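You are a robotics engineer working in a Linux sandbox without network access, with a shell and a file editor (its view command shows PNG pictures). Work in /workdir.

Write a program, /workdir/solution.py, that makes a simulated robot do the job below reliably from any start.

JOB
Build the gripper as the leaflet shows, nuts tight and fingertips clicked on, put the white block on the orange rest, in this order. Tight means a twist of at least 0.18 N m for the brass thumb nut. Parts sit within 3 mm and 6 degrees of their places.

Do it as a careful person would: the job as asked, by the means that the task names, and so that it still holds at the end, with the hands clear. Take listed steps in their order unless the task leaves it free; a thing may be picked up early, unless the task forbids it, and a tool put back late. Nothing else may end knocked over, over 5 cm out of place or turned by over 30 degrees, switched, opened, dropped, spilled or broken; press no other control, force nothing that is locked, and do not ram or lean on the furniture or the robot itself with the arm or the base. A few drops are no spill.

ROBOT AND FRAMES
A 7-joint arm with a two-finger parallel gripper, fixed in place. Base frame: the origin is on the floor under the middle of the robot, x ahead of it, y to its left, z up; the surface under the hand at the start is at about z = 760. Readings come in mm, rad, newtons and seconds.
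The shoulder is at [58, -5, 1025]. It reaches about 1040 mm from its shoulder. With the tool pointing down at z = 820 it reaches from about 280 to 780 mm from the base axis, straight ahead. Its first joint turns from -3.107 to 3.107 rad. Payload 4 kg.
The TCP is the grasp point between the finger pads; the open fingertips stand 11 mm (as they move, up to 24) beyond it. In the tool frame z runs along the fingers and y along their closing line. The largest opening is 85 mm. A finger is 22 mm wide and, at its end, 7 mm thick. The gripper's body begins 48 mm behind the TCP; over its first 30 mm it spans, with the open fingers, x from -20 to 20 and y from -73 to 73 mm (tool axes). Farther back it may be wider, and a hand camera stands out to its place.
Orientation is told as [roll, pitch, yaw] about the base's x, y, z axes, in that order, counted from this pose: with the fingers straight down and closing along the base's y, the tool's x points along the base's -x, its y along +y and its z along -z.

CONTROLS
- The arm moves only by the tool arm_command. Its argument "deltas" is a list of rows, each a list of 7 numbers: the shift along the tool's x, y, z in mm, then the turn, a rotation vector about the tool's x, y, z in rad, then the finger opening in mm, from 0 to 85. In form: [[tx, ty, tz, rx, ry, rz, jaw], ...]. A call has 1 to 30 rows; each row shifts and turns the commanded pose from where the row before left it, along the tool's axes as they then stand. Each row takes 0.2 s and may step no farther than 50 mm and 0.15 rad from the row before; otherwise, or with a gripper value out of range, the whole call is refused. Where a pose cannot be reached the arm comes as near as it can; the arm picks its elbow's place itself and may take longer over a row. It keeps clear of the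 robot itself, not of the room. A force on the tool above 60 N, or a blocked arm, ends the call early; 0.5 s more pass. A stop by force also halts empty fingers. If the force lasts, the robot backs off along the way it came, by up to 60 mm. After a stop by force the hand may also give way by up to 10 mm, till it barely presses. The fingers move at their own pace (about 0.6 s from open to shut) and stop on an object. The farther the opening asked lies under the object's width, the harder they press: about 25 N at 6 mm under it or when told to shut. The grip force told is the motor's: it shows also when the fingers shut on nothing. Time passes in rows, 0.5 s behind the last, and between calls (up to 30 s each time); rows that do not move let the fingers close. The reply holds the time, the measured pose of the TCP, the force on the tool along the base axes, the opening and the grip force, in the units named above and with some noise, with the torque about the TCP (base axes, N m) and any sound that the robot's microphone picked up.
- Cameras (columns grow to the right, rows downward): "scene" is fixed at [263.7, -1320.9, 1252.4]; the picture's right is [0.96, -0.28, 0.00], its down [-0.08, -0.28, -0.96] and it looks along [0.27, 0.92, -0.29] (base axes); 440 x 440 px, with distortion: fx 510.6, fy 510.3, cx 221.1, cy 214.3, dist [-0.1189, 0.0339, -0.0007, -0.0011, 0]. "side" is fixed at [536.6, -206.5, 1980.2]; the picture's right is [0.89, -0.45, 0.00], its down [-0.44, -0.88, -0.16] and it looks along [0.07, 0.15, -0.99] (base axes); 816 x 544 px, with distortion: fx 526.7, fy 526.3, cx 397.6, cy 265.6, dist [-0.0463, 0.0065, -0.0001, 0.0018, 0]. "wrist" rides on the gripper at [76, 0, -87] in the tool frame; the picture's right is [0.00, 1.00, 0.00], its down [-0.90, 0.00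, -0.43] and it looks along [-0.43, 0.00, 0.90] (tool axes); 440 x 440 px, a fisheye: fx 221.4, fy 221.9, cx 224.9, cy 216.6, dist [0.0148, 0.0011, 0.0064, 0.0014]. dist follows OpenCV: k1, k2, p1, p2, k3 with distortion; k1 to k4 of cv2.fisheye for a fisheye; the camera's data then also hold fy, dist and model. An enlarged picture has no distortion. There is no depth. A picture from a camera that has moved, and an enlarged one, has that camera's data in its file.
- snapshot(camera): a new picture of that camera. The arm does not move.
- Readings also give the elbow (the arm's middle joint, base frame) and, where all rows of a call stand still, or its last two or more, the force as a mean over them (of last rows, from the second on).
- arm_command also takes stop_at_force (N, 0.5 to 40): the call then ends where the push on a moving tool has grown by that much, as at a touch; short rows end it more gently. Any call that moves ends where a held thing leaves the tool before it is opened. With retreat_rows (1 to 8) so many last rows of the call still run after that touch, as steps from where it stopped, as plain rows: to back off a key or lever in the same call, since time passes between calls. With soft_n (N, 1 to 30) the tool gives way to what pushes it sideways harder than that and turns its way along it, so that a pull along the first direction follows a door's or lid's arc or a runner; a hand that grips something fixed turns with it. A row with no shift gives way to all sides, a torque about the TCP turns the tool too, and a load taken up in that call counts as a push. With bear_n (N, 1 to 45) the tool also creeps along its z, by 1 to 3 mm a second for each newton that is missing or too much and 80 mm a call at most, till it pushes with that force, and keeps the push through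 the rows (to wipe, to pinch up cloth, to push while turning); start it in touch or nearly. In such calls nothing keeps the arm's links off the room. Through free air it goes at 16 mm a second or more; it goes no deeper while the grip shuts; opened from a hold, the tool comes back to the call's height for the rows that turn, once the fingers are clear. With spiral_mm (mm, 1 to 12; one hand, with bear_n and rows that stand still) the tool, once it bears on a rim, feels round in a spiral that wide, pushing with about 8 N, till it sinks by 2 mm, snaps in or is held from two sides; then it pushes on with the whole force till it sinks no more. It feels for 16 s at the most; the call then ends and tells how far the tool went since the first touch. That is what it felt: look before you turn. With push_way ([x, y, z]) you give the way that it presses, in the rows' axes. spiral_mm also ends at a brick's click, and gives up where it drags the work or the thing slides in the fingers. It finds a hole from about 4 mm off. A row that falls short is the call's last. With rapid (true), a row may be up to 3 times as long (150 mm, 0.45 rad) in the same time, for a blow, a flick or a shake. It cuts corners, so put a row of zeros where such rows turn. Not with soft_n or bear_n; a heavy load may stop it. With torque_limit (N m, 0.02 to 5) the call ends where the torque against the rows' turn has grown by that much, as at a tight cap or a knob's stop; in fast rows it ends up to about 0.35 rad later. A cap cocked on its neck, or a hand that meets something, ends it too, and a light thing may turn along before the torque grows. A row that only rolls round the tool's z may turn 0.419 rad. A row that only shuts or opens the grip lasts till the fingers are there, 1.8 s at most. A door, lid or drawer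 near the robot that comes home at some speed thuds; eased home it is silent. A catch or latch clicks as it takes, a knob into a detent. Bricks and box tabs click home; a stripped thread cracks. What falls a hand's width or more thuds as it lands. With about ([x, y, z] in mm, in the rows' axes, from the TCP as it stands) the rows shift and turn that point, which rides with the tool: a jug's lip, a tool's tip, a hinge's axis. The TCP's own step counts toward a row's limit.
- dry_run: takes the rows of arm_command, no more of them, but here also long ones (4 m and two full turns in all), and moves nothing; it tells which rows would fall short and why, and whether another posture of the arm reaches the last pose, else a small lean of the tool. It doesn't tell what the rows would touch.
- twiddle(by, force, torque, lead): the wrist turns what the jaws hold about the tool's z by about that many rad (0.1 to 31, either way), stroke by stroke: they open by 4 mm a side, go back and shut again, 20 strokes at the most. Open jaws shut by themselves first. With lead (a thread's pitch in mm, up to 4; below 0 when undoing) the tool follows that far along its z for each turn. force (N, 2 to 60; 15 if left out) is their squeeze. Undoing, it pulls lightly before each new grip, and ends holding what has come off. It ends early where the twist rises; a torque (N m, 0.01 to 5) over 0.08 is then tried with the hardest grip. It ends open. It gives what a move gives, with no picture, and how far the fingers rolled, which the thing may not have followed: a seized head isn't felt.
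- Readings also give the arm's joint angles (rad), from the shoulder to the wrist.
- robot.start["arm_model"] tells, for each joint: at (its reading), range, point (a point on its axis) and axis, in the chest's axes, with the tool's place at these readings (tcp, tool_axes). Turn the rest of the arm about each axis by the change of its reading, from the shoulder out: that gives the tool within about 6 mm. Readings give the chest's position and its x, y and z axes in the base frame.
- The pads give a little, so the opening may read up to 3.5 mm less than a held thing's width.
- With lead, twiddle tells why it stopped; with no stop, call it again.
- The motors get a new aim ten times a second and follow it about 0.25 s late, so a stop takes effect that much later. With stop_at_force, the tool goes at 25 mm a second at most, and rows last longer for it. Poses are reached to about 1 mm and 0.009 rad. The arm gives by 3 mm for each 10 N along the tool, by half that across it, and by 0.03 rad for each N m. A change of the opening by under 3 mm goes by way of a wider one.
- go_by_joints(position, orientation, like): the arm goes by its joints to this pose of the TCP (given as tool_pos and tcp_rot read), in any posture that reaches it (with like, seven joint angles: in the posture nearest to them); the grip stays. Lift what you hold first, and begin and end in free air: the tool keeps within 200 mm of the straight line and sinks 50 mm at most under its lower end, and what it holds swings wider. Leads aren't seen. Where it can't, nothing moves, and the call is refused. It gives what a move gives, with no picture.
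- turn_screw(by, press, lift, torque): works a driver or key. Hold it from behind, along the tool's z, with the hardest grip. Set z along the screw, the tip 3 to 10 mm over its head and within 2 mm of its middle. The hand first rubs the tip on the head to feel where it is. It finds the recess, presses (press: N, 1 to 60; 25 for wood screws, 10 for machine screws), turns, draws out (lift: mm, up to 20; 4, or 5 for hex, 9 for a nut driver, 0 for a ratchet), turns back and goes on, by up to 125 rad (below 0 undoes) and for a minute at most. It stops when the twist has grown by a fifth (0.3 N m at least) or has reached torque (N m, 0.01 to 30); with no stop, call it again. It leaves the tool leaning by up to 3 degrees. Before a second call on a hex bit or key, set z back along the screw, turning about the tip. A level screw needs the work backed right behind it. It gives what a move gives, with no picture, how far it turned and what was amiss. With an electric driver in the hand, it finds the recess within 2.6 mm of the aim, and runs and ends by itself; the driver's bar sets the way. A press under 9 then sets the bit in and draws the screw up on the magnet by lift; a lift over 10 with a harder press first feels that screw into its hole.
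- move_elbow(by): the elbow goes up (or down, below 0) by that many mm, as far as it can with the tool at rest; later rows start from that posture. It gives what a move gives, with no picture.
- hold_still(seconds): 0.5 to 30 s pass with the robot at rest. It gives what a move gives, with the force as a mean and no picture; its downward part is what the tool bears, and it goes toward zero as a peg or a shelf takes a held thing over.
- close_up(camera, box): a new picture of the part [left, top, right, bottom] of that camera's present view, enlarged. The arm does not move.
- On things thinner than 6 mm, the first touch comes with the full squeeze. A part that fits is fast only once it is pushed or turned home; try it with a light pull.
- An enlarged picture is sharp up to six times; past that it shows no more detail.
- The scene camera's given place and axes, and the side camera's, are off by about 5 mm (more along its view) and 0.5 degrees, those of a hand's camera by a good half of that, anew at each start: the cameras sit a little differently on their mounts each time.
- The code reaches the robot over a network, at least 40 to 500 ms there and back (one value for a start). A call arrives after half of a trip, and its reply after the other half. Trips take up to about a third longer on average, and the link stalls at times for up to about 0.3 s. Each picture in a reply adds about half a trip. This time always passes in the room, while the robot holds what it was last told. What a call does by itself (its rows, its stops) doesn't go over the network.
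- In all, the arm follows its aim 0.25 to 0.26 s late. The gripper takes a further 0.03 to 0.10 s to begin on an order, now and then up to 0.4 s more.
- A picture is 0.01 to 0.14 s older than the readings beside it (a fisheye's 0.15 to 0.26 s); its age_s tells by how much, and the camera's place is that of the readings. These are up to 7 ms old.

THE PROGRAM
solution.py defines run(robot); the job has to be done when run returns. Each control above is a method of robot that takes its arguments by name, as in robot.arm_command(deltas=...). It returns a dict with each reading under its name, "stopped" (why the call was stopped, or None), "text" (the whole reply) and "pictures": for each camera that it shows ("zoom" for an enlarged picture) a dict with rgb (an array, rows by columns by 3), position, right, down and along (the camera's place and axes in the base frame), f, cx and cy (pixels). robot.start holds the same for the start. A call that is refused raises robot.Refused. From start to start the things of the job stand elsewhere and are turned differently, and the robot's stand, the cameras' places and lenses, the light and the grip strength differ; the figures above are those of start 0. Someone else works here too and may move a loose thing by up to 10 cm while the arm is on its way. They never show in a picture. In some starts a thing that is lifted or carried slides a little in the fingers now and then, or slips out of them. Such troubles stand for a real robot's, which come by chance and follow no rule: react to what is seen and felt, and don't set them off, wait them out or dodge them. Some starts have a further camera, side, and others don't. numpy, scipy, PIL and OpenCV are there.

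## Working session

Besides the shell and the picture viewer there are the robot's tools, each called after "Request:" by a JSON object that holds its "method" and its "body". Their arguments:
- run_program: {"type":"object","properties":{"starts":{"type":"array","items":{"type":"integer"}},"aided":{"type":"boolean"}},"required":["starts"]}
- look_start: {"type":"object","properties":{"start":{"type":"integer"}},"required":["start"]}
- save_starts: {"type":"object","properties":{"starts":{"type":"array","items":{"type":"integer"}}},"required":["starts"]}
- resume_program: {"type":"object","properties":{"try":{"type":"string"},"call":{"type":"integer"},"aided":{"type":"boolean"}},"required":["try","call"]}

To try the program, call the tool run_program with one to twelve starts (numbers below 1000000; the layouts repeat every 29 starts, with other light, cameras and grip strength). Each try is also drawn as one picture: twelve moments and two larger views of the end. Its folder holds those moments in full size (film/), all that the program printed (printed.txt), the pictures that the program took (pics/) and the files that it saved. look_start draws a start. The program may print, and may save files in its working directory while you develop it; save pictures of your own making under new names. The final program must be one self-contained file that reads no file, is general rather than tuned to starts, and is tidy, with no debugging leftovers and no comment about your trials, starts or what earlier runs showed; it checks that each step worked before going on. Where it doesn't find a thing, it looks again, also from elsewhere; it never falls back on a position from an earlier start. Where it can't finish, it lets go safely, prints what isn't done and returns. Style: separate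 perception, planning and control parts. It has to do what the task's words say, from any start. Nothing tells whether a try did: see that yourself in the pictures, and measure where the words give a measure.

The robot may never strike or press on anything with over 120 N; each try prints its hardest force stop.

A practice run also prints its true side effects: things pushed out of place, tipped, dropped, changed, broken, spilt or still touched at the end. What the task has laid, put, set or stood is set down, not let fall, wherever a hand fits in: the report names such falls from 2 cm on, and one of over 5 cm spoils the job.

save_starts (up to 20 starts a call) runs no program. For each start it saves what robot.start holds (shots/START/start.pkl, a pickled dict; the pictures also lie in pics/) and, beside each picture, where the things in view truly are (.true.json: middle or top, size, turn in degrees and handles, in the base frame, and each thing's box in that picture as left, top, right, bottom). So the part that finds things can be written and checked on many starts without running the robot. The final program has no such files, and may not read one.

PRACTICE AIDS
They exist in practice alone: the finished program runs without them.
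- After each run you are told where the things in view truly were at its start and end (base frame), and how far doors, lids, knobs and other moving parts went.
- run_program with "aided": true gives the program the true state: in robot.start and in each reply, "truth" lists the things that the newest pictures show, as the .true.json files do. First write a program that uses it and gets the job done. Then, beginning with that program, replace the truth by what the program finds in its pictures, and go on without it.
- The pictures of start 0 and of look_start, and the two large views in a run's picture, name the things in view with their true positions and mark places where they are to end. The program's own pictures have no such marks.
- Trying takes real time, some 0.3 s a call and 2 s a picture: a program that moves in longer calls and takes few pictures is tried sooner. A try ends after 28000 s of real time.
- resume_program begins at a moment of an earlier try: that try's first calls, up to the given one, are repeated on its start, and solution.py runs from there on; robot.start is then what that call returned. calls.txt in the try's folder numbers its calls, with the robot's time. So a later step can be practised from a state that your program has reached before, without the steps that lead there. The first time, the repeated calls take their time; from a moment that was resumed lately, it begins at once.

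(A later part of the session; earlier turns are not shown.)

```bash
cd /workdir; ls; ls v | head -80; wc -l src/*; cat mk; cat v/log.py; ls v/NONUT v/DROP; cat v/DROP
```

```text
__pycache__
dev.py
mk
pics
py
runs
shots
solution.py
src
start0
v
DROP
NONUT
_lib.py
a.png
a1.py
a2.py
a3.py
a4.py
b.png
b1.py
b2.py
b3.py
b4.py
b5.py
b6.py
b7.py
ba.py
c1.py
c2.py
c27.npy
c3.py
cases.pkl
collect.py
d1.py
data.py
e1.py
e10.py
e2.py
e3.py
e4.py
e5.py
e6.py
e7.py
e8.py
e9.py
ed.py
fj.py
fj2.py
fp.py
g.py
h1.py
h2.py
h3.py
h4.pkl
h4.py
h5.py
i1.py
i2.py
jig.pkl
jig2.pkl
jr.py
k1.py
k10.py
k2.py
k3.py
k4.py
k5.py
k6.py
k7.py
k8.py
k9.pkl
k9.py
lay.py
leaf.png
leaf1.png
leaf2.png
leaf3.png
leaf4.png
leaf5.png
leaf6.png
log.py
m1.py
m2.py
m3.py
m4.py
m5.py
p0.png
p1.png
p2.png
p3.png
    83 src/base.py
    18 src/draw.py
   116 src/s00_head.py
   162 src/s10_solid.py
   235 src/s15_shapes.py
   166 src/s20_view.py
   136 src/s25_bench.py
   437 src/s30_find.py
    96 src/s40_state.py
   137 src/s50_reach.py
   286 src/s55_grasp.py
   156 src/s70_arm.py
   259 src/s75_scout.py
   201 src/s80_build.py
   159 src/s85_job.py
    11 src/s90_run.py
  2658 total
#!/bin/bash
# mk script.py : aided dev solution = lib + script ;  mk : final solution
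cd /workdir
if [ -z "$1" ]; then cat src/s[0-9][0-9]_*.py > solution.py
else (cat src/s[0-9][0-9]_*.py; echo; echo "import pickle,sys,os,time"; cat src/draw.py "$@") > solution.py; fi
python -m py_compile solution.py && wc -l solution.py

# ---- dev wrapper: logging, checkpoints, resume
import builtins,traceback
LOG=open('log.txt','w'); np.set_printoptions(precision=1,suppress=True,linewidth=220,sign=' ')
def log(*a): LOG.write(' '.join(map(str,a))+'\n'); LOG.flush()
def print(*a):
    log("!!",*a)
    if not str(a[0]).startswith("Setback"): builtins.print(str(a[0])[:90])
KN={k.name:k for k in KINDS}
TN={'servo':'gripper servo','gear arm with seven teeth':'gear arm','gear arm with six teeth':'gear arm','link':'finger link','left finger':'gripper finger','right finger':'gripper finger','spacer':'nylon spacer','cover':'gear cover','thumb nut':'brass thumb nut','fingertip':'fingertip','white block':'white block'}
G=dict(n=0,truth=[],views=0,b=None)
os.makedirs('vw',exist_ok=True)
def sh(k): return k.name.replace('gear arm with ','').replace(' teeth','')
def terr(kind,frame):
    c=[t for t in G['truth'] or [] if t['name']==TN[kind.name]]
    if not c: return ''
    t=min(c,key=lambda t:length(middle_of(kind,frame)-t['centre']))
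    return 'err%s tilt%s'%(middle_of(kind,frame)-t['centre'],t.get('tilt'))
def sg(s): return '%s g%.2f %s t%.0f %s'%(sh(s.kind),s.grade,middle_of(s.kind,s.frame).round(),angle_between(s.frame[:3,2],Z)/DEG,terr(s.kind,s.frame))
def diff(a,b,kind=None):
    p=kind.solid.centre if kind else np.zeros(3)
    return 'd%s r%s'%(a[:3,:3].T@(apply(b,p)-apply(a,p)),turn_vector(a[:3,:3].T@b[:3,:3])/DEG)
class Proxy:
    def __init__(s,r): s.r=r; s.start=r.start; s.Refused=r.Refused
    def __getattr__(s,name):
        f=getattr(s.r,name)
        def g(**k):
            G['n']+=1
            try: r=f(**k)
            except s.Refused as e:
                log('   #%d refused'%G['n'],name,e)
                if name=='go_by_joints':
                    a=G['b'].arm; log('     from',a.pose[:3,3],np.array(a.reading['tcp_rot'])/DEG,a.joints/DEG,'to',np.array(k['position']),np.array(k['orientation'])/DEG,np.array(k.get('like',0))/DEG)
                raise
            if isinstance(r,dict):
                if r.get('truth') and name=='close_up': G['truth']=r['truth']
                opts={a:b for a,b in k.items() if a not in('deltas','position','orientation','like','box','camera')}
                extra={a:b for a,b in r.items() if a not in STD and not a.startswith('stopped')}
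                if name!='close_up': G['last']=(name,k.get('deltas'))
                if name!='close_up' and (r.get('stopped') or extra or (opts and name!='hold_still' and 'stop_at_force' not in k)):
                    log('   #%d'%G['n'],name[:7],opts,'z%.1f'%r['tool_pos'][2],'F',np.array(r['contact_force']),'Tz %.2f'%r['torque'][2],'w%.1f g%.0f'%(r['width'],r['grip_force']),(r.get('stopped') or '').replace('the force on the tool changed by as much as was asked','FORCE')[:(24 if 'stop_at_force' in k else 300)],extra or '')
            return r
        return g
STD={'mean force',"joints allow a turn about the tool's z of",'stopped in row','clock','tool_pos','tcp_rot','contact_force','torque','width','grip_force','joint angles','elbow','chest position','chest axes','stopped','text','pictures','truth'}
def hook(obj,name,after):
    f=obj[name] if isinstance(obj,dict) else getattr(obj,name)
    def g(*a,**k):
        t0=time.process_time(); r=f(*a,**k); G['dt']=time.process_time()-t0; after(r,*a,**k); return r
    obj.__setitem__(name,g) if isinstance(obj,dict) else setattr(obj,name,g)
def _zoom(v,cam,*a,**k):
    G['views']+=1; v.n=G['views']; b=G['b']
    pickle.dump(dict(jpg=cv2.imencode('.png',v.rgb)[1],f=v.f,cx=v.middle[0],cy=v.middle[1],told=v.told,mount=cam.mount,tool=v.tool,width=cam.arm.width,truth=G['truth'],state=state(b),call=G['n']),open('vw/%d.pkl'%v.n,'wb'))
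def state(b):
    e=lambda l:[(s.kind.name,)+tuple(s[1:]) for s in l]
    return dict(jig=b.bench.jig,tz=b.bench.ground.table_z,slabs=[(None if s is MAT else s.high,f) for s,f in b.bench.ground.slabs],seated=e(b.bench.seated),glimpsed=e(b.bench.glimpsed),examined=e(b.bench.examined),load=b.handler.load and e([b.handler.load])[0],aim=b.arm.aim,jaw=b.arm.jaw,mount=b.scout.camera.mount,seats=b.scout.camera._seats[-60:],n=G['n'],tumbled=[k.name for k in b.bench.tumbled])
def restore(b,S):
    d=lambda l:[Sighting(KN[s[0]],*s[1:]) for s in l]
    B=b.bench; B.jig=S['jig']; B.ground.table_z=S['tz']; B.ground.slabs=[(MAT if h is None else slab_shape(2*h[0],2*h[1],h[2]),f) for h,f in S['slabs']]
    B.seated,B.glimpsed,B.examined=d(S['seated']),d(S['glimpsed']),d(S['examined']); same=length(np.subtract(S['pos'],b.arm.reading['tool_pos']))<1; b.arm.aim=S['aim'] if same else b.arm.pose; b.arm.jaw=S['jaw'] if same else b.arm.width; b.scout.camera.mount=S['mount']; b.scout.camera._seats=S['seats']; G['n']=S['n']; B.tumbled={KN[k] for k in S.get('tumbled',[])}
hook(Camera,'zoom',_zoom)
AIM=open('aim.txt','w')
def _aim(r,a,*x,**k):
    e=inverse(a.aim)@a.pose; AIM.write('%d %s %s %s %s\n'%(G['n'],G['last'][0][:5],k or '',a.pose[:3,3]-a.aim[:3,3],turn_vector(e)/DEG)); AIM.flush()
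for n_ in ('follow','swing_to','set_jaw'): hook(Arm,n_,_aim)
g_=globals()
hook(g_,'calibrate',lambda r,v,*a,**k:log('cal',r[1][:3,3],'%.2f'%(heading(r[1][:3,0])/DEG),r[0][:3,3],[round(float(support([x],JIG,r[1])),2) for x in v]))
hook(g_,'identify',lambda r,v,*a,**k:log('  id v%d'%v[0].n,sg(r),'%.0fs'%G['dt']))
hook(g_,'find_in_hand',lambda r,v,k,e:log('  hand v%d g%.2f'%(v.n,r.grade),'d',v.tool[:3,:3].T@(middle_of(k,r.frame)-middle_of(k,e)),'r',v.tool[:3,:3].T@turn_vector(r.frame[:3,:3]@e[:3,:3].T)/DEG,terr(k,r.frame),'aim',diff(G['b'].arm.aim,v.tool)))
hook(Scout,'survey',lambda r,s,*a,**k:log('survey v%d'%G['views'],'; '.join('%s %.2f'%(sh(x.kind),x.grade) for x in s.bench.glimpsed+s.bench.examined),[2*c[0].high for c in s.bench.cartons()]))
hook(Scout,'confirm',lambda r,s,p:log('  confirm v%d'%G['views'],diff(p.frame,r@p.frame,p.kind),terr(p.kind,r@p.frame)))
hook(Scout,'inspect',lambda r,s,k,seat:log('  inspect v%d g%.2f'%(G['views']-1,r.grade),diff(seat,r.frame,k),terr(k,r.frame)))
def _cy(cy): return 'None' if not cy else '%.1f(g%.1f s%.1f e%.1f) w%.0f o%.0f/%.0f lean %.0f/%.0f %.0fs'%(cy.cost,cy.grip.cost,cy.start.cost,cy.end.cost,cy.grip.width,cy.start.opening,cy.end.opening,lean_of(cy.start.frame@cy.grip.tool)/DEG,lean_of(cy.end.frame@cy.grip.tool)/DEG,G['dt'])
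hook(Planner,'to_seat',lambda r,*a:log('  to_seat',_cy(r)))
hook(Planner,'to_mat',lambda r,*a:log('  to_mat',_cy(r)))
hook(Handler,'take',lambda r,b,p,c:log('  took w%.1f g%.0f'%(b.arm.width,b.arm.reading['grip_force'])))
_complete=Builder.complete
def complete(b,step):
    k=len(b.bench.seated); S=state(b); S['start']=G['start']; S['pos']=b.arm.reading['tool_pos']; S['clock']=b.arm.reading['clock']
    pickle.dump(S,open('state%d.pkl'%k,'wb')); log('STEP',k,sh(step.kind),'call',G['n'],'clock %.0f real %.0f cpu %.0f'%(b.arm.reading['clock'],time.time()-G['t0'],time.process_time()))
    if k>=G.get('stop',99): raise Setback('dev stop')
    return _complete(b,step)
Builder.complete=complete
hook(Handler,'slide_down',lambda r,h,goal:log('  slide',h.arm.pose[:3,3]-h.tool_for(goal)[:3,3],'F',np.array(h.arm.reading['contact_force'])))
hook(Handler,'steer_to',lambda r,h,t:log('  steer',h.arm.pose[:3,3]-t[:3,3]))
hook(Handler,'click_on',lambda r,h,g:log('  clicked',h.arm.pose[:3,3]-h.tool_for(g)[:3,3]))
hook(g_,'misfit',lambda r,*a:r>0.5 and log('  misfit %.2f'%r))
hook(Handler,'nudge',lambda r,h,s:log('  nudge',s,'F',np.array(h.arm.reading['contact_force'])))
if os.path.exists('/workdir/v/NONUT'):
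    Builder.tighten=lambda b,step:b.scout.inspect(NUT,b.bench.jig@step.seat)
hook(Planner,'drag',lambda r,p,k,f,j:log('  drag',r and (apply(inverse(j),r[0][:3,3]),j[:3,:3].T@r[1]),'%.0fs'%G['dt']))
hook(Planner,'sidestep',lambda r,*a:log('  sidestep',r))
hook(g_,'find_on_jig',lambda r,v,*a:log('  onjig v%d'%v[0].n,'; '.join(sg(x) for x in r[:3])))
if os.path.exists('/workdir/v/DROP'):
    _go=Pilot.go; RNG=np.random.default_rng(); RATE=float(open('/workdir/v/DROP').read())
    def go(p,goal,load=None):
        a=p.arm
        if load and length((goal-a.aim)[:2,3])>60 and max(lean_of(a.aim),lean_of(goal))<32*DEG and RNG.random()<(0.6 if load.kind is BLOCK else RATE) and G.get('dropped')!=len(p.bench.seated):
            G['dropped']=len(p.bench.seated)
            path=p.airspace(33).low_path(a.aim,a.joints,goal,p.body(load)); k=RNG.integers(1,len(path)+1)
            a.move(path[:k]); j=a.jaw; a.set_jaw(a.width+10); a.set_jaw(j); a.rest()
            log('  DROP',apply(inverse(p.bench.jig),middle_of(load.kind,a.pose@load.in_tool)))
            raise Setback('forced')
        return _go(p,goal,load)
    Pilot.go=go
_init,_prepare,_run=Builder.__init__,Builder.prepare,run
def init(b,robot): _init(b,robot); G['b']=b
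def prepare(b): restore(b,G['S']) if 'S' in G else _prepare(b)
Builder.__init__,Builder.prepare=init,prepare
def run(robot):
    G['t0']=time.time(); P=Proxy(robot)
    if robot.start.get('clock',99)>5:
        f=open('/workdir/v/resume.txt').read().split(); G['S']=pickle.load(open('/workdir/runs/%s/state%s.pkl'%tuple(f[:2]),'rb')); log('resume',f)
        if len(f)>2: G['stop']=int(f[2])
        P.start=dict(G['S']['start'],**{k:v for k,v in robot.start.items() if k!='pictures'})
        if 'tool_pos' not in robot.start: P.start.update(robot.hold_still(seconds=0.5)); P.start['pictures']=G['S']['start']['pictures']
    G['start']={k:v for k,v in P.start.items() if k!='truth'}; G['start']['pictures']={'wrist':P.start['pictures']['wrist']}
    try: _run(P)
    except Exception: log(traceback.format_exc()); raise
    log('END call',G['n'],'clock %.0f real %.0f cpu %.0f'%(G['b'].arm.reading['clock'],time.time()-G['t0'],time.process_time()))
v/DROP
v/NONUT
0.22
```

```bash
cd /workdir; cat src/s00_head.py src/s40_state.py src/s50_reach.py
```

```text
"""Builds the gripper of the leaflet on its jig and lays the white block on the orange rest.

The file has five parts: geometry helpers, the shapes of the parts, perception (fitting those
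shapes to the hand camera's pictures), planning (reach, clearance, grasps) and control.
Lengths are in mm, angles in rad, poses are 4 x 4 matrices in the base frame.
"""
import itertools
from collections import namedtuple
from contextlib import suppress
from functools import cached_property, lru_cache, partial

import cv2
import numpy as np
from scipy.linalg import block_diag
from scipy.ndimage import maximum_filter1d
from scipy.spatial import cKDTree
from scipy.spatial.transform import Rotation

# ======================================================================================
# Geometry helpers
# ======================================================================================

X, Y, Z = np.eye(3)
DEG = np.pi / 180


def turn(vector):
    """Rotation matrix of a rotation vector."""
    return cv2.Rodrigues(np.asarray(vector, float))[0]


def turn_vector(rotation):
    """Rotation vector of a rotation matrix."""
    return Rotation.from_matrix(rotation[:3, :3]).as_rotvec()


def pose(place=(0, 0, 0), rotation=None):
    out = np.eye(4)
    out[:3, 3] = place
    if rotation is not None:
        out[:3, :3] = rotation
    return out


def flat_pose(x, y, z, yaw=0.0):
    return pose((x, y, z), turn(Z * yaw))


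def inverse(frame):
    return pose(-frame[:3, :3].T @ frame[:3, 3], frame[:3, :3].T)


def apply(frame, points):
    return np.asarray(points, float) @ frame[:3, :3].T + frame[:3, 3]


def shifted(frame, offset):
    """The frame moved by an offset that is given in base axes."""
    return pose(frame[:3, 3] + offset, frame[:3, :3])


def turned_about(frame, vector, pivot):
    """The frame turned by a rotation vector (base axes) about a point."""
    rotation = turn(vector)
    return pose(pivot + rotation @ (frame[:3, 3] - pivot), rotation @ frame[:3, :3])


def nearest_on_path(path, point):
    """The pose on a path of straight legs that is nearest to a point."""
    poses = []
    for start, end in zip(path, path[1:]):
        leg = end[:3, 3] - start[:3, 3]
        share = np.clip((point - start[:3, 3]) @ leg / max(leg @ leg, 1e-9), 0, 1)
        poses.append(start @ pose(share * leg @ start[:3, :3], turn(share * turn_vector(inverse(start) @ end))))
    return min(poses, key=lambda frame: length(frame[:3, 3] - point))


def length(vector):
    return float(np.linalg.norm(vector))


def dot(a, b):
    return np.sum(a * b, axis=-1)


def unit(vector):
    vector = np.asarray(vector, float)
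    return vector / np.maximum(np.linalg.norm(vector, axis=-1, keepdims=True), 1e-9)


def wrap(angle):
    return (angle + np.pi) % (2 * np.pi) - np.pi


def heading(vector):
    return float(np.arctan2(vector[1], vector[0]))


def angle_between(a, b):
    return float(np.arccos(np.clip(unit(a) @ unit(b), -1, 1)))


def shortest_turn(a, b):
    """Rotation vector that brings direction a to direction b."""
    axis = np.cross(a, b)
    if length(axis) < 1e-9:
        axis = np.cross(a, X if abs(unit(a)[0]) < 0.9 else Y)
    return unit(axis) * angle_between(a, b)


def axes_along(z_axis, x_hint):
    """Right-handed axes with the given z and with x as near to the hint as can be."""
    z_axis = unit(z_axis)
    y_axis = unit(np.cross(z_axis, x_hint))
    return np.column_stack([np.cross(y_axis, z_axis), y_axis, z_axis])



class Bench:
    """What is known of the work place: the jig, what is seated on it, and the loose parts as last seen."""

    # The strip along the table's edge, in the jig's frame, in which loose parts are looked for.
    WORK_AREA = np.array([(-640, -330), (640, 290)])

    def __init__(self):
        self.ground, self.jig = Ground(TABLE_Z), None
        self.seated, self.glimpsed, self.examined, self.felt, self.tumbled = [], [], [], [], set()

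    def assembly(self):
        """The jig and the seated parts, as (solid, frame)."""
        return ([] if self.jig is None else [(JIG, self.jig)]) + [(part.kind.solid, part.frame) for part in self.seated]

    def things(self, but=None):
        loose = [(part.kind.solid, part.frame) for part in self.glimpsed + self.examined if part is not but]
        return self.assembly() + loose + self.felt

    def cartons(self):
        return [(solid, frame) for solid, frame in self.ground.slabs if solid is not MAT]

    def is_over_jig(self, point, margin=0.0):
        return bool(np.all(np.abs(apply(inverse(self.jig), point)[:2]) < JIG.high[:2] + margin))

    def is_in_work_area(self, points, margin=0.0):
        places = apply(inverse(self.jig), points)[..., :2]
        return np.all((places > self.WORK_AREA[0] - margin) & (places < self.WORK_AREA[1] + margin), axis=-1)

    def is_possible(self, part):
        """Whether a sighting lies in the work area, and takes no room that the jig or a seated part has."""
        skin = apply(part.frame, part.kind.solid.skin) + 3 * Z
        on_seat = [other for other in self.seated if other.kind.colour == part.kind.colour
                   and length(middle_of(other.kind, other.frame) - middle_of(part.kind, part.frame)) < 7]
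        taken = np.any([solid.contains(apply(inverse(frame), skin)) for solid, frame in self.assembly()], axis=0)
        return self.is_in_work_area(middle_of(part.kind, part.frame)) and not on_seat and taken.mean() < 0.2

    def ground_under(self, part):
        """What a part lies on: on the jig, that may be at any height."""
        if self.is_over_jig(middle_of(part.kind, part.frame), 5):
            return Ground(apply(part.frame, part.kind.solid.corners)[:, 2].min())
        return self.ground

    def has(self, kind):
        """Whether a loose part of a kind has been seen closely."""
        return any(part.kind is kind for part in self.examined)

    def unseated_kinds(self):
        return list(dict.fromkeys(step.kind for step in STEPS[len(self.seated):]))

    def forget(self, part):
        self.glimpsed = [other for other in self.glimpsed if other is not part]
        self.examined = [other for other in self.examined if other is not part]

    def note_glimpses(self, sightings):
        self.glimpsed = [sighting for sighting in distinct(self.glimpsed + list(filter(self.is_possible, sightings)))
                         if not any(overlap(sighting, other) for other in self.examined)]

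    def note_examined(self, part):
        for other in self.glimpsed + self.examined:
            if overlap(part, other):
                self.forget(other)
        self.examined.append(part)

    def note_touch(self, tool, opening):
        """Notes that something unseen stands under one of the open fingers."""
        for side, pad in zip((1, -1), apply(tool, box_lattice(hand_boxes(opening)[:2]))):
            x, y, _ = apply(tool, (0, side * (opening / 2 + PATCH.high[0]), tip_reach(opening)))
            self.felt.append((PATCH, flat_pose(x, y, pad[:, 2].min() - 1.5 - PATCH.high[2], heading(tool[:3, 1]))))

    def neighbours(self, part, within):
        """What has only been glimpsed, next to a part or on the jig."""
        tree = cKDTree(apply(part.frame, part.kind.solid.corners)[:, :2])
        return [other for other in self.glimpsed if self.is_over_jig(middle_of(other.kind, other.frame))
                or tree.query(apply(other.frame, other.kind.solid.skin)[::10, :2])[0].min() < within]

    def open_ground(self, scan):
        """The cells of a scan in which neither the jig nor a carton shows."""
        mask = np.ones(scan.known.shape, np.uint8)
        for solid, frame in self.assembly() + self.cartons():
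            cells = scan.flattened(apply(frame, solid.corners))
            cv2.fillConvexPoly(mask, cv2.convexHull(np.clip(cells, -3000, 3000).astype(np.int32)), 0)
        return mask > 0


def find_on_jig(views, kind, bench):
    """Sightings of a part that lies on the jig at any of its levels, as all of the pictures bear them out."""
    guesses = []
    for view in views:
        scan = Scan(view, view.ground_point(bench.jig[2, 3] + PLATE_Z), 190)
        scan.explain(bench.assembly())
        for level in (BASE_Z, PLATE_Z, DECK_Z - 4):
            guesses += find_parts(scan, [kind], Ground(bench.jig[2, 3] + level), ~bench.open_ground(scan), [kind])
    sightings = [judged(views, kind, fit_pose(views, kind.solid, guess.frame, 4)) for guess in guesses]
    return distinct(sighting for sighting in sightings if sighting.grade > 0.28 and bench.is_possible(sighting))

# ======================================================================================
# Planning: reach and paths
# ======================================================================================

def yaw_of(tool):
    """The tool's turn about the vertical, with its lean taken out (0: closing along the base's y)."""
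    return np.arctan2(-tool[..., 1, 0] - tool[..., 0, 1], tool[..., 1, 1] - tool[..., 0, 0])


def lean_of(tool):
    return np.arccos(np.clip(-tool[..., 2, 2], -1, 1))


class Reach:
    """What the arm can reach with its elbow straight up."""

    def __init__(self, start):
        self.shoulder = np.array(start["chest position"], float) + np.r_[start["arm_model"]["point"][0][:2], 0]

    def azimuth(self, point):
        return np.arctan2(point[..., 1] - self.shoulder[1], point[..., 0] - self.shoulder[0])

    def distance(self, point):
        return length((point - self.shoulder)[:2])

    def easy_yaw(self, point):
        """The tool's yaw that leaves the last joint in the middle of its range."""
        return self.azimuth(point) + np.pi

    def _wrist(self, tool):
        return tool[..., :3, 3] - WRIST_LENGTH * tool[..., :3, 2] - self.shoulder

    def joints(self, tool):
        """Approximate joint angles for a tool pose, or for a stack of them."""
        wrist = self._wrist(tool)
        span, azimuth = np.linalg.norm(wrist, axis=-1), np.arctan2(wrist[..., 1], wrist[..., 0])
        elbow = np.arccos(np.clip((span ** 2 - UPPER_ARM ** 2 - FOREARM ** 2) / (2 * UPPER_ARM * FOREARM), -1, 1))
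        upper = (np.arccos(wrist[..., 2] / span)
                 - np.arctan2(FOREARM * np.sin(elbow), UPPER_ARM + FOREARM * np.cos(elbow)))
        left = unit(np.cross(Z, wrist))
        forearm = np.cross(left, Z) * np.sin(upper + elbow)[..., None] + Z * np.cos(upper + elbow)[..., None]
        hinge = np.cross(forearm, tool[..., :3, 2]) + 0.02 * left
        side = np.where(dot(hinge, left) < 0, -1, 1)
        hinge = hinge * side[..., None]
        return np.stack([azimuth, upper, 0 * span, elbow,
                         np.arctan2(dot(hinge, np.cross(left, forearm)), dot(hinge, left)),
                         side * np.arccos(np.clip(dot(forearm, tool[..., :3, 2]), -1, 1)),
                         np.arctan2(dot(hinge, tool[..., :3, 0]), -dot(hinge, tool[..., :3, 1]))], axis=-1)

    def tool(self, joints):
        """The tool's pose for given joint angles."""
        frame = pose(self.shoulder)
        chain = ((Z, 0), (Y, UPPER_ARM), (-Z, 0), (Y, FOREARM), (-Z, 0), (Y, WRIST_LENGTH), (-Z, 0))
        for angle, (axis, link) in zip(joints, chain):
            frame = frame @ pose(rotation=turn(axis * angle)) @ pose(Z * link)
        return frame @ flat_pose(0, 0, 0, np.pi)

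    def strain(self, tool):
        """0 for an easy pose, growing toward the joints' ends, infinite beyond them. Takes stacks of poses."""
        wrist, joints = self._wrist(tool), np.abs(self.joints(tool))
        span = np.linalg.norm(wrist, axis=-1)
        margins = np.stack([(728 - span) / 25, (span - 250) / 30, (1.98 - joints[..., 5]) / 0.15,
                            (2.92 - joints[..., 6]) / 0.5, (np.hypot(wrist[..., 0], wrist[..., 1]) - 150) / 50])
        cost = np.sum(np.clip(1 - margins, 0, 1) ** 2, axis=0) + np.clip(1 - joints[..., 5] / 0.35, 0, 1)
        return np.where(margins.min(0) < 0, np.inf, cost)

    def sweep(self, joints, goal):
        """The tool's poses on the way to a goal when all joints turn evenly."""
        end = self.joints(goal)
        count = int(np.max(np.abs(end - joints) * (32, 32, 20, 26, 14, 14, 7.5))) + 2
        return np.array([self.tool(between) for between in np.linspace(joints, end, count)])

    def viewpoints(self, target, seen_at, yaw):
        """Tool poses that have the target at a place in the tool's frame, the easiest and nearest to yaw first."""
        azimuth = self.azimuth(target)
        leans = [turn(turn(Z * azimuth) @ Y * lean * DEG) for lean in range(-50, 31, 5)]
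        rotations = np.array([lean @ turn(Z * (yaw + spin * DEG)) @ DOWN
                              for lean in leans for spin in range(0, 360, 15)])
        tools = np.tile(np.eye(4), (len(rotations), 1, 1))
        tools[:, :3, :3], tools[:, :3, 3] = rotations, target - rotations @ np.asarray(seen_at, float)
        cost = self.strain(tools) + 2.5 * lean_of(tools) + 0.4 * np.abs(wrap(yaw_of(tools) - yaw))
        return [tools[index] for index in np.argsort(cost) if np.isfinite(cost[index])]


class Airspace:
    """How high the hand has to fly over the bench."""

    CELL, CELLS = 10.0, 260

    def __init__(self, reach, bench, unseen_height):
        """Things that have not been seen are taken to be that high in the work area, and far higher outside it."""
        self.reach = reach
        heights = np.full((self.CELLS, self.CELLS), bench.ground.table_z + unseen_height, np.float32)
        if bench.jig is not None:
            places = (np.indices(heights.shape + (1,)).reshape(3, -1).T - self.CELLS / 2) * self.CELL
            heights[~bench.is_in_work_area(places, 75).reshape(heights.shape)] = bench.ground.table_z + 170
        for solid, frame in bench.things() + bench.cartons():
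            points = apply(frame, solid.skin)
            np.maximum.at(heights, self._cells(points), points[:, 2])
        self.heights = cv2.dilate(heights, np.ones((5, 5), np.uint8))

    def _cells(self, points):
        cells = np.clip(points[..., :2] / self.CELL + self.CELLS / 2, 0, self.CELLS - 1).astype(int)
        return cells[..., 0], cells[..., 1]

    def headroom(self, tools, body):
        """The least height of points that ride with the tool over what is below them, at any of the tool's poses."""
        points = body @ np.swapaxes(tools[..., :3, :3], -1, -2) + tools[..., None, :3, 3]
        return float(np.min(points[..., 2] - self.heights[self._cells(points)]))

    def raised(self, tool, height):
        """The tool lifted to a height at least, and drawn in or leant where the arm is too short for that."""
        tool = shifted(tool, Z * max(0.0, height - tool[2, 3]))
        outward = unit((tool[:3, 3] - self.reach.shoulder) * (1, 1, 0))
        way = -1 if self.reach.distance(tool[:3, 3] - WRIST_LENGTH * tool[:3, 2]) > 450 else 1
        for _ in range(20):
            if np.isfinite(self.reach.strain(tool)):
                break
            tool = shifted(tool, 4 * way * outward)
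        return tool

    def route(self, start, joints, goal, body):
        """The poses over the start and over the goal between which the arm can swing freely."""
        for height in np.arange(min(start[2, 3], goal[2, 3]), 1250, 12):
            first, last = self.raised(start, height), self.raised(goal, height)
            posture = joints + self.reach.joints(first) - self.reach.joints(start)
            if self.headroom(np.concatenate([[first, last], self.reach.sweep(posture, last)]), body) > 14:
                break
        return first, last

    def low_path(self, start, joints, goal, body):
        """Poses from over the start to over the goal, each no higher than it has to be."""
        tools = [start, *self.reach.sweep(joints, goal)[1:-1], goal]
        heights = maximum_filter1d([tool[2, 3] + 9 - self.headroom(tool, body) for tool in tools], 5)
        heights[-1] = max(heights[-1], goal[2, 3])
        return [self.raised(shifted(tool, Z * (height - tool[2, 3])), height) for tool, height in zip(tools, heights)]
```

```bash
cd /workdir; cat src/s55_grasp.py src/s70_arm.py
```

```text
# ======================================================================================
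# Planning: grasps
# ======================================================================================

# The tool's pose in a part's frame, the part's width between the pads, and how poor a hold it is.
Grip = namedtuple("Grip", "tool width cost")
# One end of a carry: where the part is, and how wide the hand opens there.
Station = namedtuple("Station", "cost frame opening")
Carry = namedtuple("Carry", "cost grip start end")
PICK_GAPS, RELEASE_GAPS = (5.5, 3.5, 2.2), (3.5, 2.2)


def shortfall(value, least, wanted):
    """0 at or above what is wanted, 1 at the least that will do, infinite below that."""
    return np.where(value < least, np.inf, np.clip((wanted - value) / (wanted - least), 0, 1) ** 2)


def box_distances(points, boxes):
    """For each box, how near the points come to it (below 0: inside)."""
    if not len(points):
        return np.full(len(boxes), np.inf)
    outside = np.maximum(boxes[:, 0] - points[:, None], points[:, None] - boxes[:, 1])
    return (np.linalg.norm(np.maximum(outside, 0), axis=2) + np.minimum(outside.max(2), 0)).min(0)


def box_lattice(boxes, counts=(5, 2, 3)):
    shares = np.indices(counts).reshape(3, -1).T / np.subtract(counts, 1)
    return boxes[:, None, 0] + shares * (boxes[:, None, 1] - boxes[:, None, 0])


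def way_out(tool):
    """The direction between the pads that points most nearly up."""
    return unit(Z - tool[2, 1] * tool[:3, 1])


@lru_cache(maxsize=None)
def grips_on(kind):
    """The ways to hold a part, as stacks: tool poses in its frame, widths, costs, and which are firm."""
    grips = []
    for pinch in kind.pinches:
        shares = (np.arange(12) + 0.5) / 6 - 1
        patch = np.array([(u * pinch.half_x, 0, w * pinch.half_z) for u in shares for w in shares])
        full = min(1.0, 9 / pinch.half_x) * min(1.0, 4.5 / pinch.half_z)
        steepest = 135 if pinch.cost < 1 and (kind.topples or not kind.flips) else 45
        for pitch, flip in itertools.product(np.arange(-steepest, steepest + 1, 7.5) * DEG, range(2 - kind.is_round)):
            rotation = turn(Y * pitch) @ turn(Z * np.pi * flip) @ DOWN
            on_pad = patch @ rotation
            sideways = np.arange(3, on_pad[:, 0].max() + 9, 3)
            offsets = np.array(list(itertools.product(np.r_[0, sideways, -sideways],
                                                      on_pad[:, 2].min() + np.arange(3, 24, 1.0))))
            covered = np.mean(np.clip(PAD_WIDTH / 2 - 0.5 - np.abs(on_pad[:, 0] - offsets[:, :1]), 0, 1)
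                              * np.clip(offsets[:, 1:] - 0.5 - on_pad[:, 2], 0, 1), axis=1) / full
            for (across, depth), share in zip(offsets[covered > 0.3], covered[covered > 0.3]):
                tool = pinch.frame @ pose(rotation @ (across, 0, depth - tip_reach(pinch.width)), rotation)
                off_middle = abs(apply(inverse(tool), kind.solid.centre)[0])
                cost = (pinch.cost + 3 * max(0.0, 1 - share) ** 2 + 0.02 * abs(across) * (pinch.half_x < 20)
                        + 0.008 * off_middle + 0.004 * depth)
                grips.append((tool, pinch.width, cost, pinch.cost < 0.5 and share > 0.5))
    return tuple(np.array(column) for column in zip(*grips))


def fits_in_hand(kind, grip):
    """Whether nothing but the pads touches the part."""
    room = box_distances(apply(inverse(grip.tool), kind.solid.skin), hand_boxes(grip.width + 1.6))
    return room[:4].min() > 0.25 and room[4:].min() > 1.5


def upright_postures(kind):
    """Rotations, with their costs, from which a part that is let go comes to lie upright."""
    rocks = [0.0] + [sign * kind.rights_itself for sign in (1, -1) if kind.rights_itself]
    return [(turn((Y if kind.is_round else X) * rock), 1.2 * abs(rock)) for rock in rocks]


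def side_postures(kind):
    return [(turn((Y if kind.is_round else X) * sign * np.pi / 2), 0.0) for sign in (1, -1)]


def toppling_postures(kind):
    """Rotations in which a long, flat part stands on end so that it falls over into its upright position."""
    return [(turn(Y * sign * lean * DEG), lean / 60) for sign in (1, -1) for lean in (62, 74) if kind.colour == "grey"]


class Planner:
    """Plans how to take a part up and set it down among the things that stand in the way."""

    def __init__(self, reach, ground, things, failed_tools=(), slack=0.0):
        """With slack, the hand may come that much nearer to things: for a part that is in the hand already."""
        self.reach, self.ground, self.failed_tools, self.slack = reach, ground, failed_tools, slack
        self.points = np.vstack([apply(frame, solid.skin) for solid, frame in things])
        self.points = self.points[self.points[:, 2] > ground.table_z + 2.5]
        self.tree = cKDTree(self.points[:, :2])

    def crowding(self, tool, boxes, points):
        """0 where the hand has room enough, infinite where it would touch something."""
        lattice = apply(tool, box_lattice(boxes))
        gaps = (lattice[..., 2] - self.ground.height(lattice, 1.5)).min(1)
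        cost = 0.6 * shortfall(gaps[:4].min(), 0.8 - self.slack, 2.2) + shortfall(gaps[4:].min(), 3 - self.slack, 12)
        if np.isfinite(cost):
            local = apply(inverse(tool), points[points[:, 2] > lattice[..., 2].min() - 4])
            room = box_distances(local[(local[:, 2] < -8) | (np.abs(local[:, 0]) < 16)], boxes)
            cost += shortfall(room[:4].min(), 0.7 - self.slack, 3.0) + shortfall(room[4:].min(), 2.5 - self.slack, 10)
        return float(cost)

    def station(self, kind, frame, grip, gaps):
        """The cost of the open hand's way to or from a part, with the best of the gaps a side between pad and part."""
        tool = frame @ grip.tool
        points = np.vstack([self.points_near(tool[:3, 3], 170), apply(frame, kind.solid.skin)])
        best = Station(np.inf, frame, WIDEST)
        for number, gap in enumerate(gaps):
            opening, cost = min(grip.width + 2 * gap, WIDEST), 0.0
            for height in (0, 6, 14, 28):
                boxes = hand_boxes(opening, grip.width if height == 0 else None)
                cost = max(cost, self.crowding(shifted(tool, height * way_out(tool)), boxes, points) + 0.15 * number)
                if cost >= best.cost:
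                    break
            else:
                best = Station(cost, frame, opening)
            if best.cost < 0.15 * (number + 1) + 0.3:
                break
        return best

    def _bounds(self, frames, tools, widths, lean_cost):
        """For each grip and frame, the costs that are quick to tell: reach, lean and room under the pads."""
        bounds = np.full((len(tools), len(frames)), np.inf)
        for number, frame in enumerate(frames):
            chosen = np.flatnonzero(tools[:, :3, 2] @ frame[2, :3] < -np.cos(58 * DEG))
            placed, half = frame @ tools[chosen], widths[chosen, None] / 2 + 9
            corners = np.stack(np.broadcast_arrays(np.array([-11, 11, -11, 11]), half * [-1, -1, 1, 1],
                                                   tip_reach(widths[chosen, None])), axis=-1)
            corners = corners @ placed[:, :3, :3].transpose(0, 2, 1) + placed[:, None, :3, 3]
            gap = (corners[..., 2] - self.ground.height(corners)).min(1)
            free = gap > 0.8 - self.slack
            placed = placed[free]
            cost = self.reach.strain(placed) + lean_cost * lean_of(placed)
            for failed in self.failed_tools:
                cost += 1.2 * ((np.linalg.norm(placed[:, :3, 3] - failed[:3, 3], axis=1) < 8)
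                               & (np.abs(placed[:, :3, 1] @ failed[:3, 1]) > 0.9)
                               & (placed[:, :3, 2] @ failed[:3, 2] > 0.97))
            bounds[chosen[free], number] = cost
        return bounds

    def best_station(self, kind, frames, bounds, grip, gaps, limit):
        best = Station(limit, None, None)
        for number in np.argsort(bounds)[:8]:
            if bounds[number] >= best.cost:
                break
            station = self.station(kind, frames[number], grip, gaps)
            if station.cost + bounds[number] < best.cost:
                best = station._replace(cost=station.cost + bounds[number])
        return best if best.frame is not None else None

    def carry(self, kind, frame, goals, goal_costs, lean_cost, grip_costs=0.0, limit=9.0):
        """The best way to bring a part to one of the goal frames, or None."""
        tools, widths, costs, _ = grips_on(kind)
        starts = kind.twin_frames(frame)
        at_start = self._bounds(starts, tools, widths, 0.6)
        costs = costs + grip_costs
        usable = np.flatnonzero(costs + at_start.min(1) < limit)
        tools, widths, costs, at_start = tools[usable], widths[usable], costs[usable], at_start[usable]
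        at_end = self._bounds(goals, tools, widths, lean_cost) + goal_costs
        least = costs + at_start.min(1) + at_end.min(1)
        best = None
        for count, number in enumerate(np.argsort(least)):
            if least[number] + (0.1 + count / 400) * (best is not None) >= limit or count > 4000:
                break
            grip = Grip(tools[number], widths[number], costs[number])
            if not fits_in_hand(kind, grip):
                continue
            spare = limit - grip.cost
            start = self.best_station(kind, starts, at_start[number], grip, PICK_GAPS, spare - at_end[number].min())
            end = start and self.best_station(kind, goals, at_end[number], grip, RELEASE_GAPS, spare - start.cost)
            if end:
                limit = grip.cost + start.cost + end.cost
                best = Carry(limit, grip, start, end)
        return best

    def free_spots(self, near, count):
        """A few places on the mats with much room round them, easy to reach and not far from a point."""
        grid = at_height(list(itertools.product(range(-60, 61, 15), range(-40, 41, 10))), MAT.high[2])
        spots = np.reshape([apply(frame, grid) for solid, frame in self.ground.slabs if solid is MAT], (-1, 3))
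        room = np.minimum(self.tree.query(spots[:, :2])[0], 75)
        radius = np.linalg.norm((spots - self.reach.shoulder)[:, :2], axis=1)
        costs = ((75 - room) / 15 + np.maximum(np.abs(radius - 500) - 90, 0) / 50
                 + np.linalg.norm(spots - near, axis=1) / 700)
        chosen = []
        for number in np.argsort(costs):
            if len(chosen) < count and all(length(spots[number] - spot) > 60 for spot, _ in chosen):
                chosen.append((spots[number], costs[number] - costs.min()))
        return chosen

    def resting_places(self, kind, near, postures, spots=2):
        """Frames, with their costs, in which a part can be let go on a mat in one of the postures."""
        frames, costs = [], []
        for (spot, spot_cost), (posture, cost) in itertools.product(self.free_spots(near, spots), postures):
            for yaw in np.arange(0, 360, 20) * DEG:
                rotation = turn(Z * yaw) @ posture
                corners = (kind.solid.corners - kind.solid.centre) @ rotation.T
                if self.tree.query(spot[:2] + corners[:, :2])[0].min() > 8:
                    frames.append(pose(spot - rotation @ kind.solid.centre - Z * corners[:, 2].min(), rotation))
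                    costs.append(spot_cost + cost)
        return np.array(frames).reshape(-1, 4, 4), np.array(costs)

    def to_seat(self, kind, frame, seat):
        """The best carry straight to the seat, with a firm hold."""
        unfit = np.where(grips_on(kind)[3], 0.0, np.inf)
        return self.carry(kind, frame, kind.twin_frames(seat), 0.0, 4.0, unfit, limit=5.0)

    def to_mat(self, kind, frame):
        """The best carry to a place from where the part is easier to take."""
        is_crowded = self.tree.query(middle_of(kind, frame)[:2])[0] < kind.solid.radius + 45
        stages = [side_postures(kind) * kind.topples, toppling_postures(kind), [(frame[:3, :3], 0.0)] * int(is_crowded)]
        for postures in [upright_postures(kind)] + (stages if frame[2, 2] < 0.55 else []):
            goals, costs = self.resting_places(kind, middle_of(kind, frame), postures)
            carry = len(goals) and self.carry(kind, frame, goals, costs, 0.8)
            if carry:
                return carry
        return None

    def points_near(self, point, radius):
        return self.points[self.tree.query_ball_point(point[:2], radius)]

    def free_shifts(self, skin):
        """The level shifts, the shortest first, along which a part with this skin meets nothing."""
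        walls = cKDTree(self.points[self.points[:, 2] > skin[:, 2].min() + 3])
        least, shifts = min(1.5, walls.query(skin)[0].min() - 0.5), []
        for way in at_height(circle(0, 0, 1), 0):
            shifts += itertools.takewhile(lambda shift: walls.query(skin + shift)[0].min() >= least,
                                          np.outer(np.arange(3, 61, 3), way))
        return sorted(shifts, key=length)

    def can_shift(self, tool, opening, shift):
        """Whether the hand has room all along a shift."""
        boxes, points = hand_boxes(opening), self.points_near(tool[:3, 3], 200)
        return all(np.isfinite(self.crowding(shifted(tool, share * shift), boxes, points))
                   for share in np.linspace(0, 1, int(length(shift) / 6) + 2))

    def sidestep(self, kind, frame, grip):
        """The shortest level shift after which a gripped part can rise without catching under anything, or None."""
        skin = apply(frame, kind.solid.skin[::2])
        roofs = cKDTree(self.points[self.points[:, 2] > skin[:, 2].max() + 1, :2])
        for shift in [0 * X] + self.free_shifts(skin):
            if roofs.query((skin + shift)[:, :2])[0].min() > 1.8:
                if self.can_shift(frame @ grip.tool, grip.width, shift):
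                    return shift
        return None

    def presses(self, skin):
        """Poses in which the tips of the shut fingers bear on a part's top, the easiest first."""
        tops = [point for point in skin[np.argsort(-skin[:, 2])]
                if not np.any((np.abs(skin - point)[:, :2].max(1) < 2.5) & (skin[:, 2] > point[2] + 1))]
        spots, tools = [], []
        for point in tops:
            if all(length(point - spot) > 7 for spot in spots):
                spots.append(point)
        for yaw, (x, y), lean in itertools.product(range(0, 360, 30), ((1, 0), (-1, 0), (0, 1), (0, -1)), (0, 18, 36)):
            rotation = turn(Z * yaw * DEG) @ DOWN @ turn(np.cross((x, y, 0), Z) * lean * DEG)
            edge = np.array([x * (PAD_WIDTH / 2 - 3 * (not lean)), y * (7 - 3 * (not lean)), tip_reach(0)])
            tools += [pose(spot - rotation @ edge, rotation) for spot in spots]
        costs = self.reach.strain(np.array(tools)) + lean_of(np.array(tools))
        return [tools[index] for index in np.argsort(costs) if np.isfinite(costs[index])
                and box_distances(apply(inverse(tools[index]), skin), hand_boxes(0)).min() > -1
                and self.can_shift(tools[index], 0, 30 * Z)]

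    def drag(self, kind, frame, jig):
        """For a part that cannot be gripped: where to press on it, and the shift that draws it most into the open."""
        skin = apply(frame, kind.solid.skin[::2])
        standing = cKDTree(self.points[self.points[:, 2] > skin[:, 2].min() + 3, :2])

        def openness(shift):
            return np.minimum(standing.query((skin + shift)[:, :2])[0], 40).mean() - 0.03 * length(shift)

        to_table_edge = max(0.0, apply(inverse(jig), middle_of(kind, frame))[1] + JIG.high[1] - 10)
        shifts = [shift for shift in self.free_shifts(skin)[::2]
                  if openness(shift) > openness(0 * X) + 2 and -shift @ jig[:3, 1] <= to_table_edge]
        tools = self.presses(skin)[:40] if shifts else []
        for shift, tool in itertools.product(sorted(shifts, key=openness, reverse=True), tools):
            if self.can_shift(tool, 0, shift) and self.can_shift(shifted(tool, shift), 0, 30 * Z):
                return tool, shift
        return None

    def put_down(self, kind, grip, goals, costs=0.0):
        """The best of the goals for a part that is in the hand already, or None."""
        bounds = self._bounds(goals, grip.tool[None], np.array([grip.width]), 0.8)[0] + costs
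        return self.best_station(kind, goals, bounds, grip, RELEASE_GAPS, np.inf)

# ======================================================================================
# Control: the arm and its camera
# ======================================================================================

class Setback(Exception):
    """A step did not work out; the caller may try it another way."""

    tries_used = 1


class Missing(Setback):
    """A whole search did not bring a part to light."""

    tries_used = 4


class Unreachable(Setback):
    """The arm refused a move."""


class Arm:
    """Moves the tool, and keeps track of the pose that it was last told to take."""

    def __init__(self, robot):
        self.robot, self.reading = robot, robot.start
        self.reach = Reach(robot.start)
        self.aim, self.jaw, self.heard = self.pose, WIDEST, ""

    @property
    def pose(self):
        return pose(self.reading["tool_pos"], Rotation.from_euler("xyz", self.reading["tcp_rot"]).as_matrix() @ DOWN)

    @property
    def width(self):
        return self.reading["width"]

    @property
    def joints(self):
        return np.array(self.reading["joint angles"], float)

    @property
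    def is_gripping(self):
        return self.reading["grip_force"] > 3.5 and self.width > 2

    def mean_force(self):
        return np.array(self.call("arm_command", deltas=self.still_rows(2))["mean force"], float)

    def call(self, control, **arguments):
        try:
            self.reading = getattr(self.robot, control)(**arguments)
        except self.robot.Refused as refusal:
            raise Unreachable(f"the arm refused a move ({refusal})") from refusal
        self.heard += self.reading.get("heard", "")
        return self.reading

    def rows(self, path, step=45.0, angle_step=0.14):
        rows, here = [], self.aim
        for goal in path:
            shift, spin = goal[:3, 3] - here[:3, 3], turn_vector(here[:3, :3].T @ goal[:3, :3])
            count = int(max(length(shift) / step, length(spin) / angle_step)) + 1
            for done in range(count):
                axes = here[:3, :3] @ turn(spin * done / count)
                rows.append([*map(float, np.r_[axes.T @ shift, spin] / count), float(self.jaw)])
            here = goal
        return rows

    def still_rows(self, count):
        return [[0.0] * 6 + [float(self.jaw)]] * count

    def follow(self, path, step=45.0, pause=0, **options):
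        """Goes along the poses; tells whether it came to their end."""
        rows = self.rows(path, step) + self.still_rows(pause)
        for first in range(0, len(rows), 30):
            reply = self.call("arm_command", deltas=rows[first:first + 30], **options)
            if reply["stopped"] or any("out of reach" in key for key in reply):
                start = self.aim
                self.rest()
                if "as much as was asked" in (reply["stopped"] or ""):
                    self.aim = nearest_on_path([start, *path], self.aim[:3, 3])
                return False
        self.aim = path[-1]
        return True

    def move(self, path, step=45.0, pause=0):
        if not self.follow(path, step, pause):
            raise Setback("the arm did not get where it was sent")

    def rest(self):
        """Lets the arm come to rest, and counts further moves from where it then stands."""
        self.call("hold_still", seconds=0.5)
        self.aim = self.pose

    def set_jaw(self, opening):
        self.jaw = float(np.clip(opening, 0, WIDEST))
        self.call("arm_command", deltas=self.still_rows(1))

    def twiddle(self):
        """Turns a nut on for a while, and ends with the fingers open. Tells whether it came tight."""
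        reply = self.call("twiddle", by=31, force=15, torque=TIGHT, lead=1.0)
        self.jaw = self.width
        self.rest()
        return "rose to the torque" in (reply["stopped"] or "")

    def go_by_joints(self, goal):
        angles = Rotation.from_matrix(goal[:3, :3] @ DOWN).as_euler("xyz")
        reply = self.call("go_by_joints", position=goal[:3, 3].tolist(), orientation=angles.tolist(),
                          like=self.reach.joints(goal).tolist())
        self.aim = goal
        if reply["stopped"]:
            self.rest()
            raise Setback("the arm was stopped on its way")

    def swing_to(self, goal):
        """Goes through free air into the posture with the elbow up: by the joints, or else pose by pose."""
        try:
            self.go_by_joints(goal)
        except Unreachable:
            if not self.follow([*self.reach.sweep(self.joints, goal)[1:-1], goal]):
                raise
            with suppress(Unreachable):
                self.go_by_joints(goal)


class Camera:
    """The hand camera."""

    def __init__(self, arm):
        self.arm, self.lens = arm, arm.robot.start["pictures"]["wrist"]
        self.mount = np.eye(4)
        self._seats = [inverse(arm.pose) @ camera_pose(self.lens)]

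    @property
    def seat(self):
        """The camera's told pose in the tool's frame, averaged over all readings."""
        seats = np.array(self._seats)
        return pose(seats[:, :3, 3].mean(0), Rotation.from_matrix(seats[:, :3, :3]).mean().as_matrix())

    def zoom(self, target, radius, blockers=()):
        """An enlarged picture of a ball round the target."""
        local = apply(inverse(self.arm.pose @ self.seat @ self.mount), target)
        ring = local + np.array(circle(0, 0, radius)) @ axes_along(local, X)[:, :2].T
        slopes = ring[:, :2] / np.maximum(ring[:, 2:], 0.3 * length(local))
        middle, half = (slopes.max(0) + slopes.min(0)) / 2, max(np.ptp(slopes, axis=0).max() / 2, 0.16)
        window = np.c_[middle + rectangle(-half, half, -half, half), np.ones(4)]
        corners = lens_pixels(self.lens, apply(camera_pose(self.lens), window))
        size = np.array(self.lens["rgb"].shape[1::-1])
        low = np.clip([corners[[0, 3], 0].max(), corners[:2, 1].max()], 0, size - 40)
        high = np.clip([corners[1:3, 0].min(), corners[2:, 1].min()], low + 40, size)
        picture = self.arm.robot.close_up(camera="wrist", box=np.rint(np.r_[low, high]).astype(int).tolist())
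        view = View(picture["pictures"]["zoom"], self.mount, blockers)
        view.coarsen(target, 0.3)
        self._seats.append(inverse(self.arm.pose) @ view.told)
        view.tool = view.told @ inverse(self.seat)
        view.blockers.append((hand_shape(int(round(self.arm.width))), view.tool))
        return view
```

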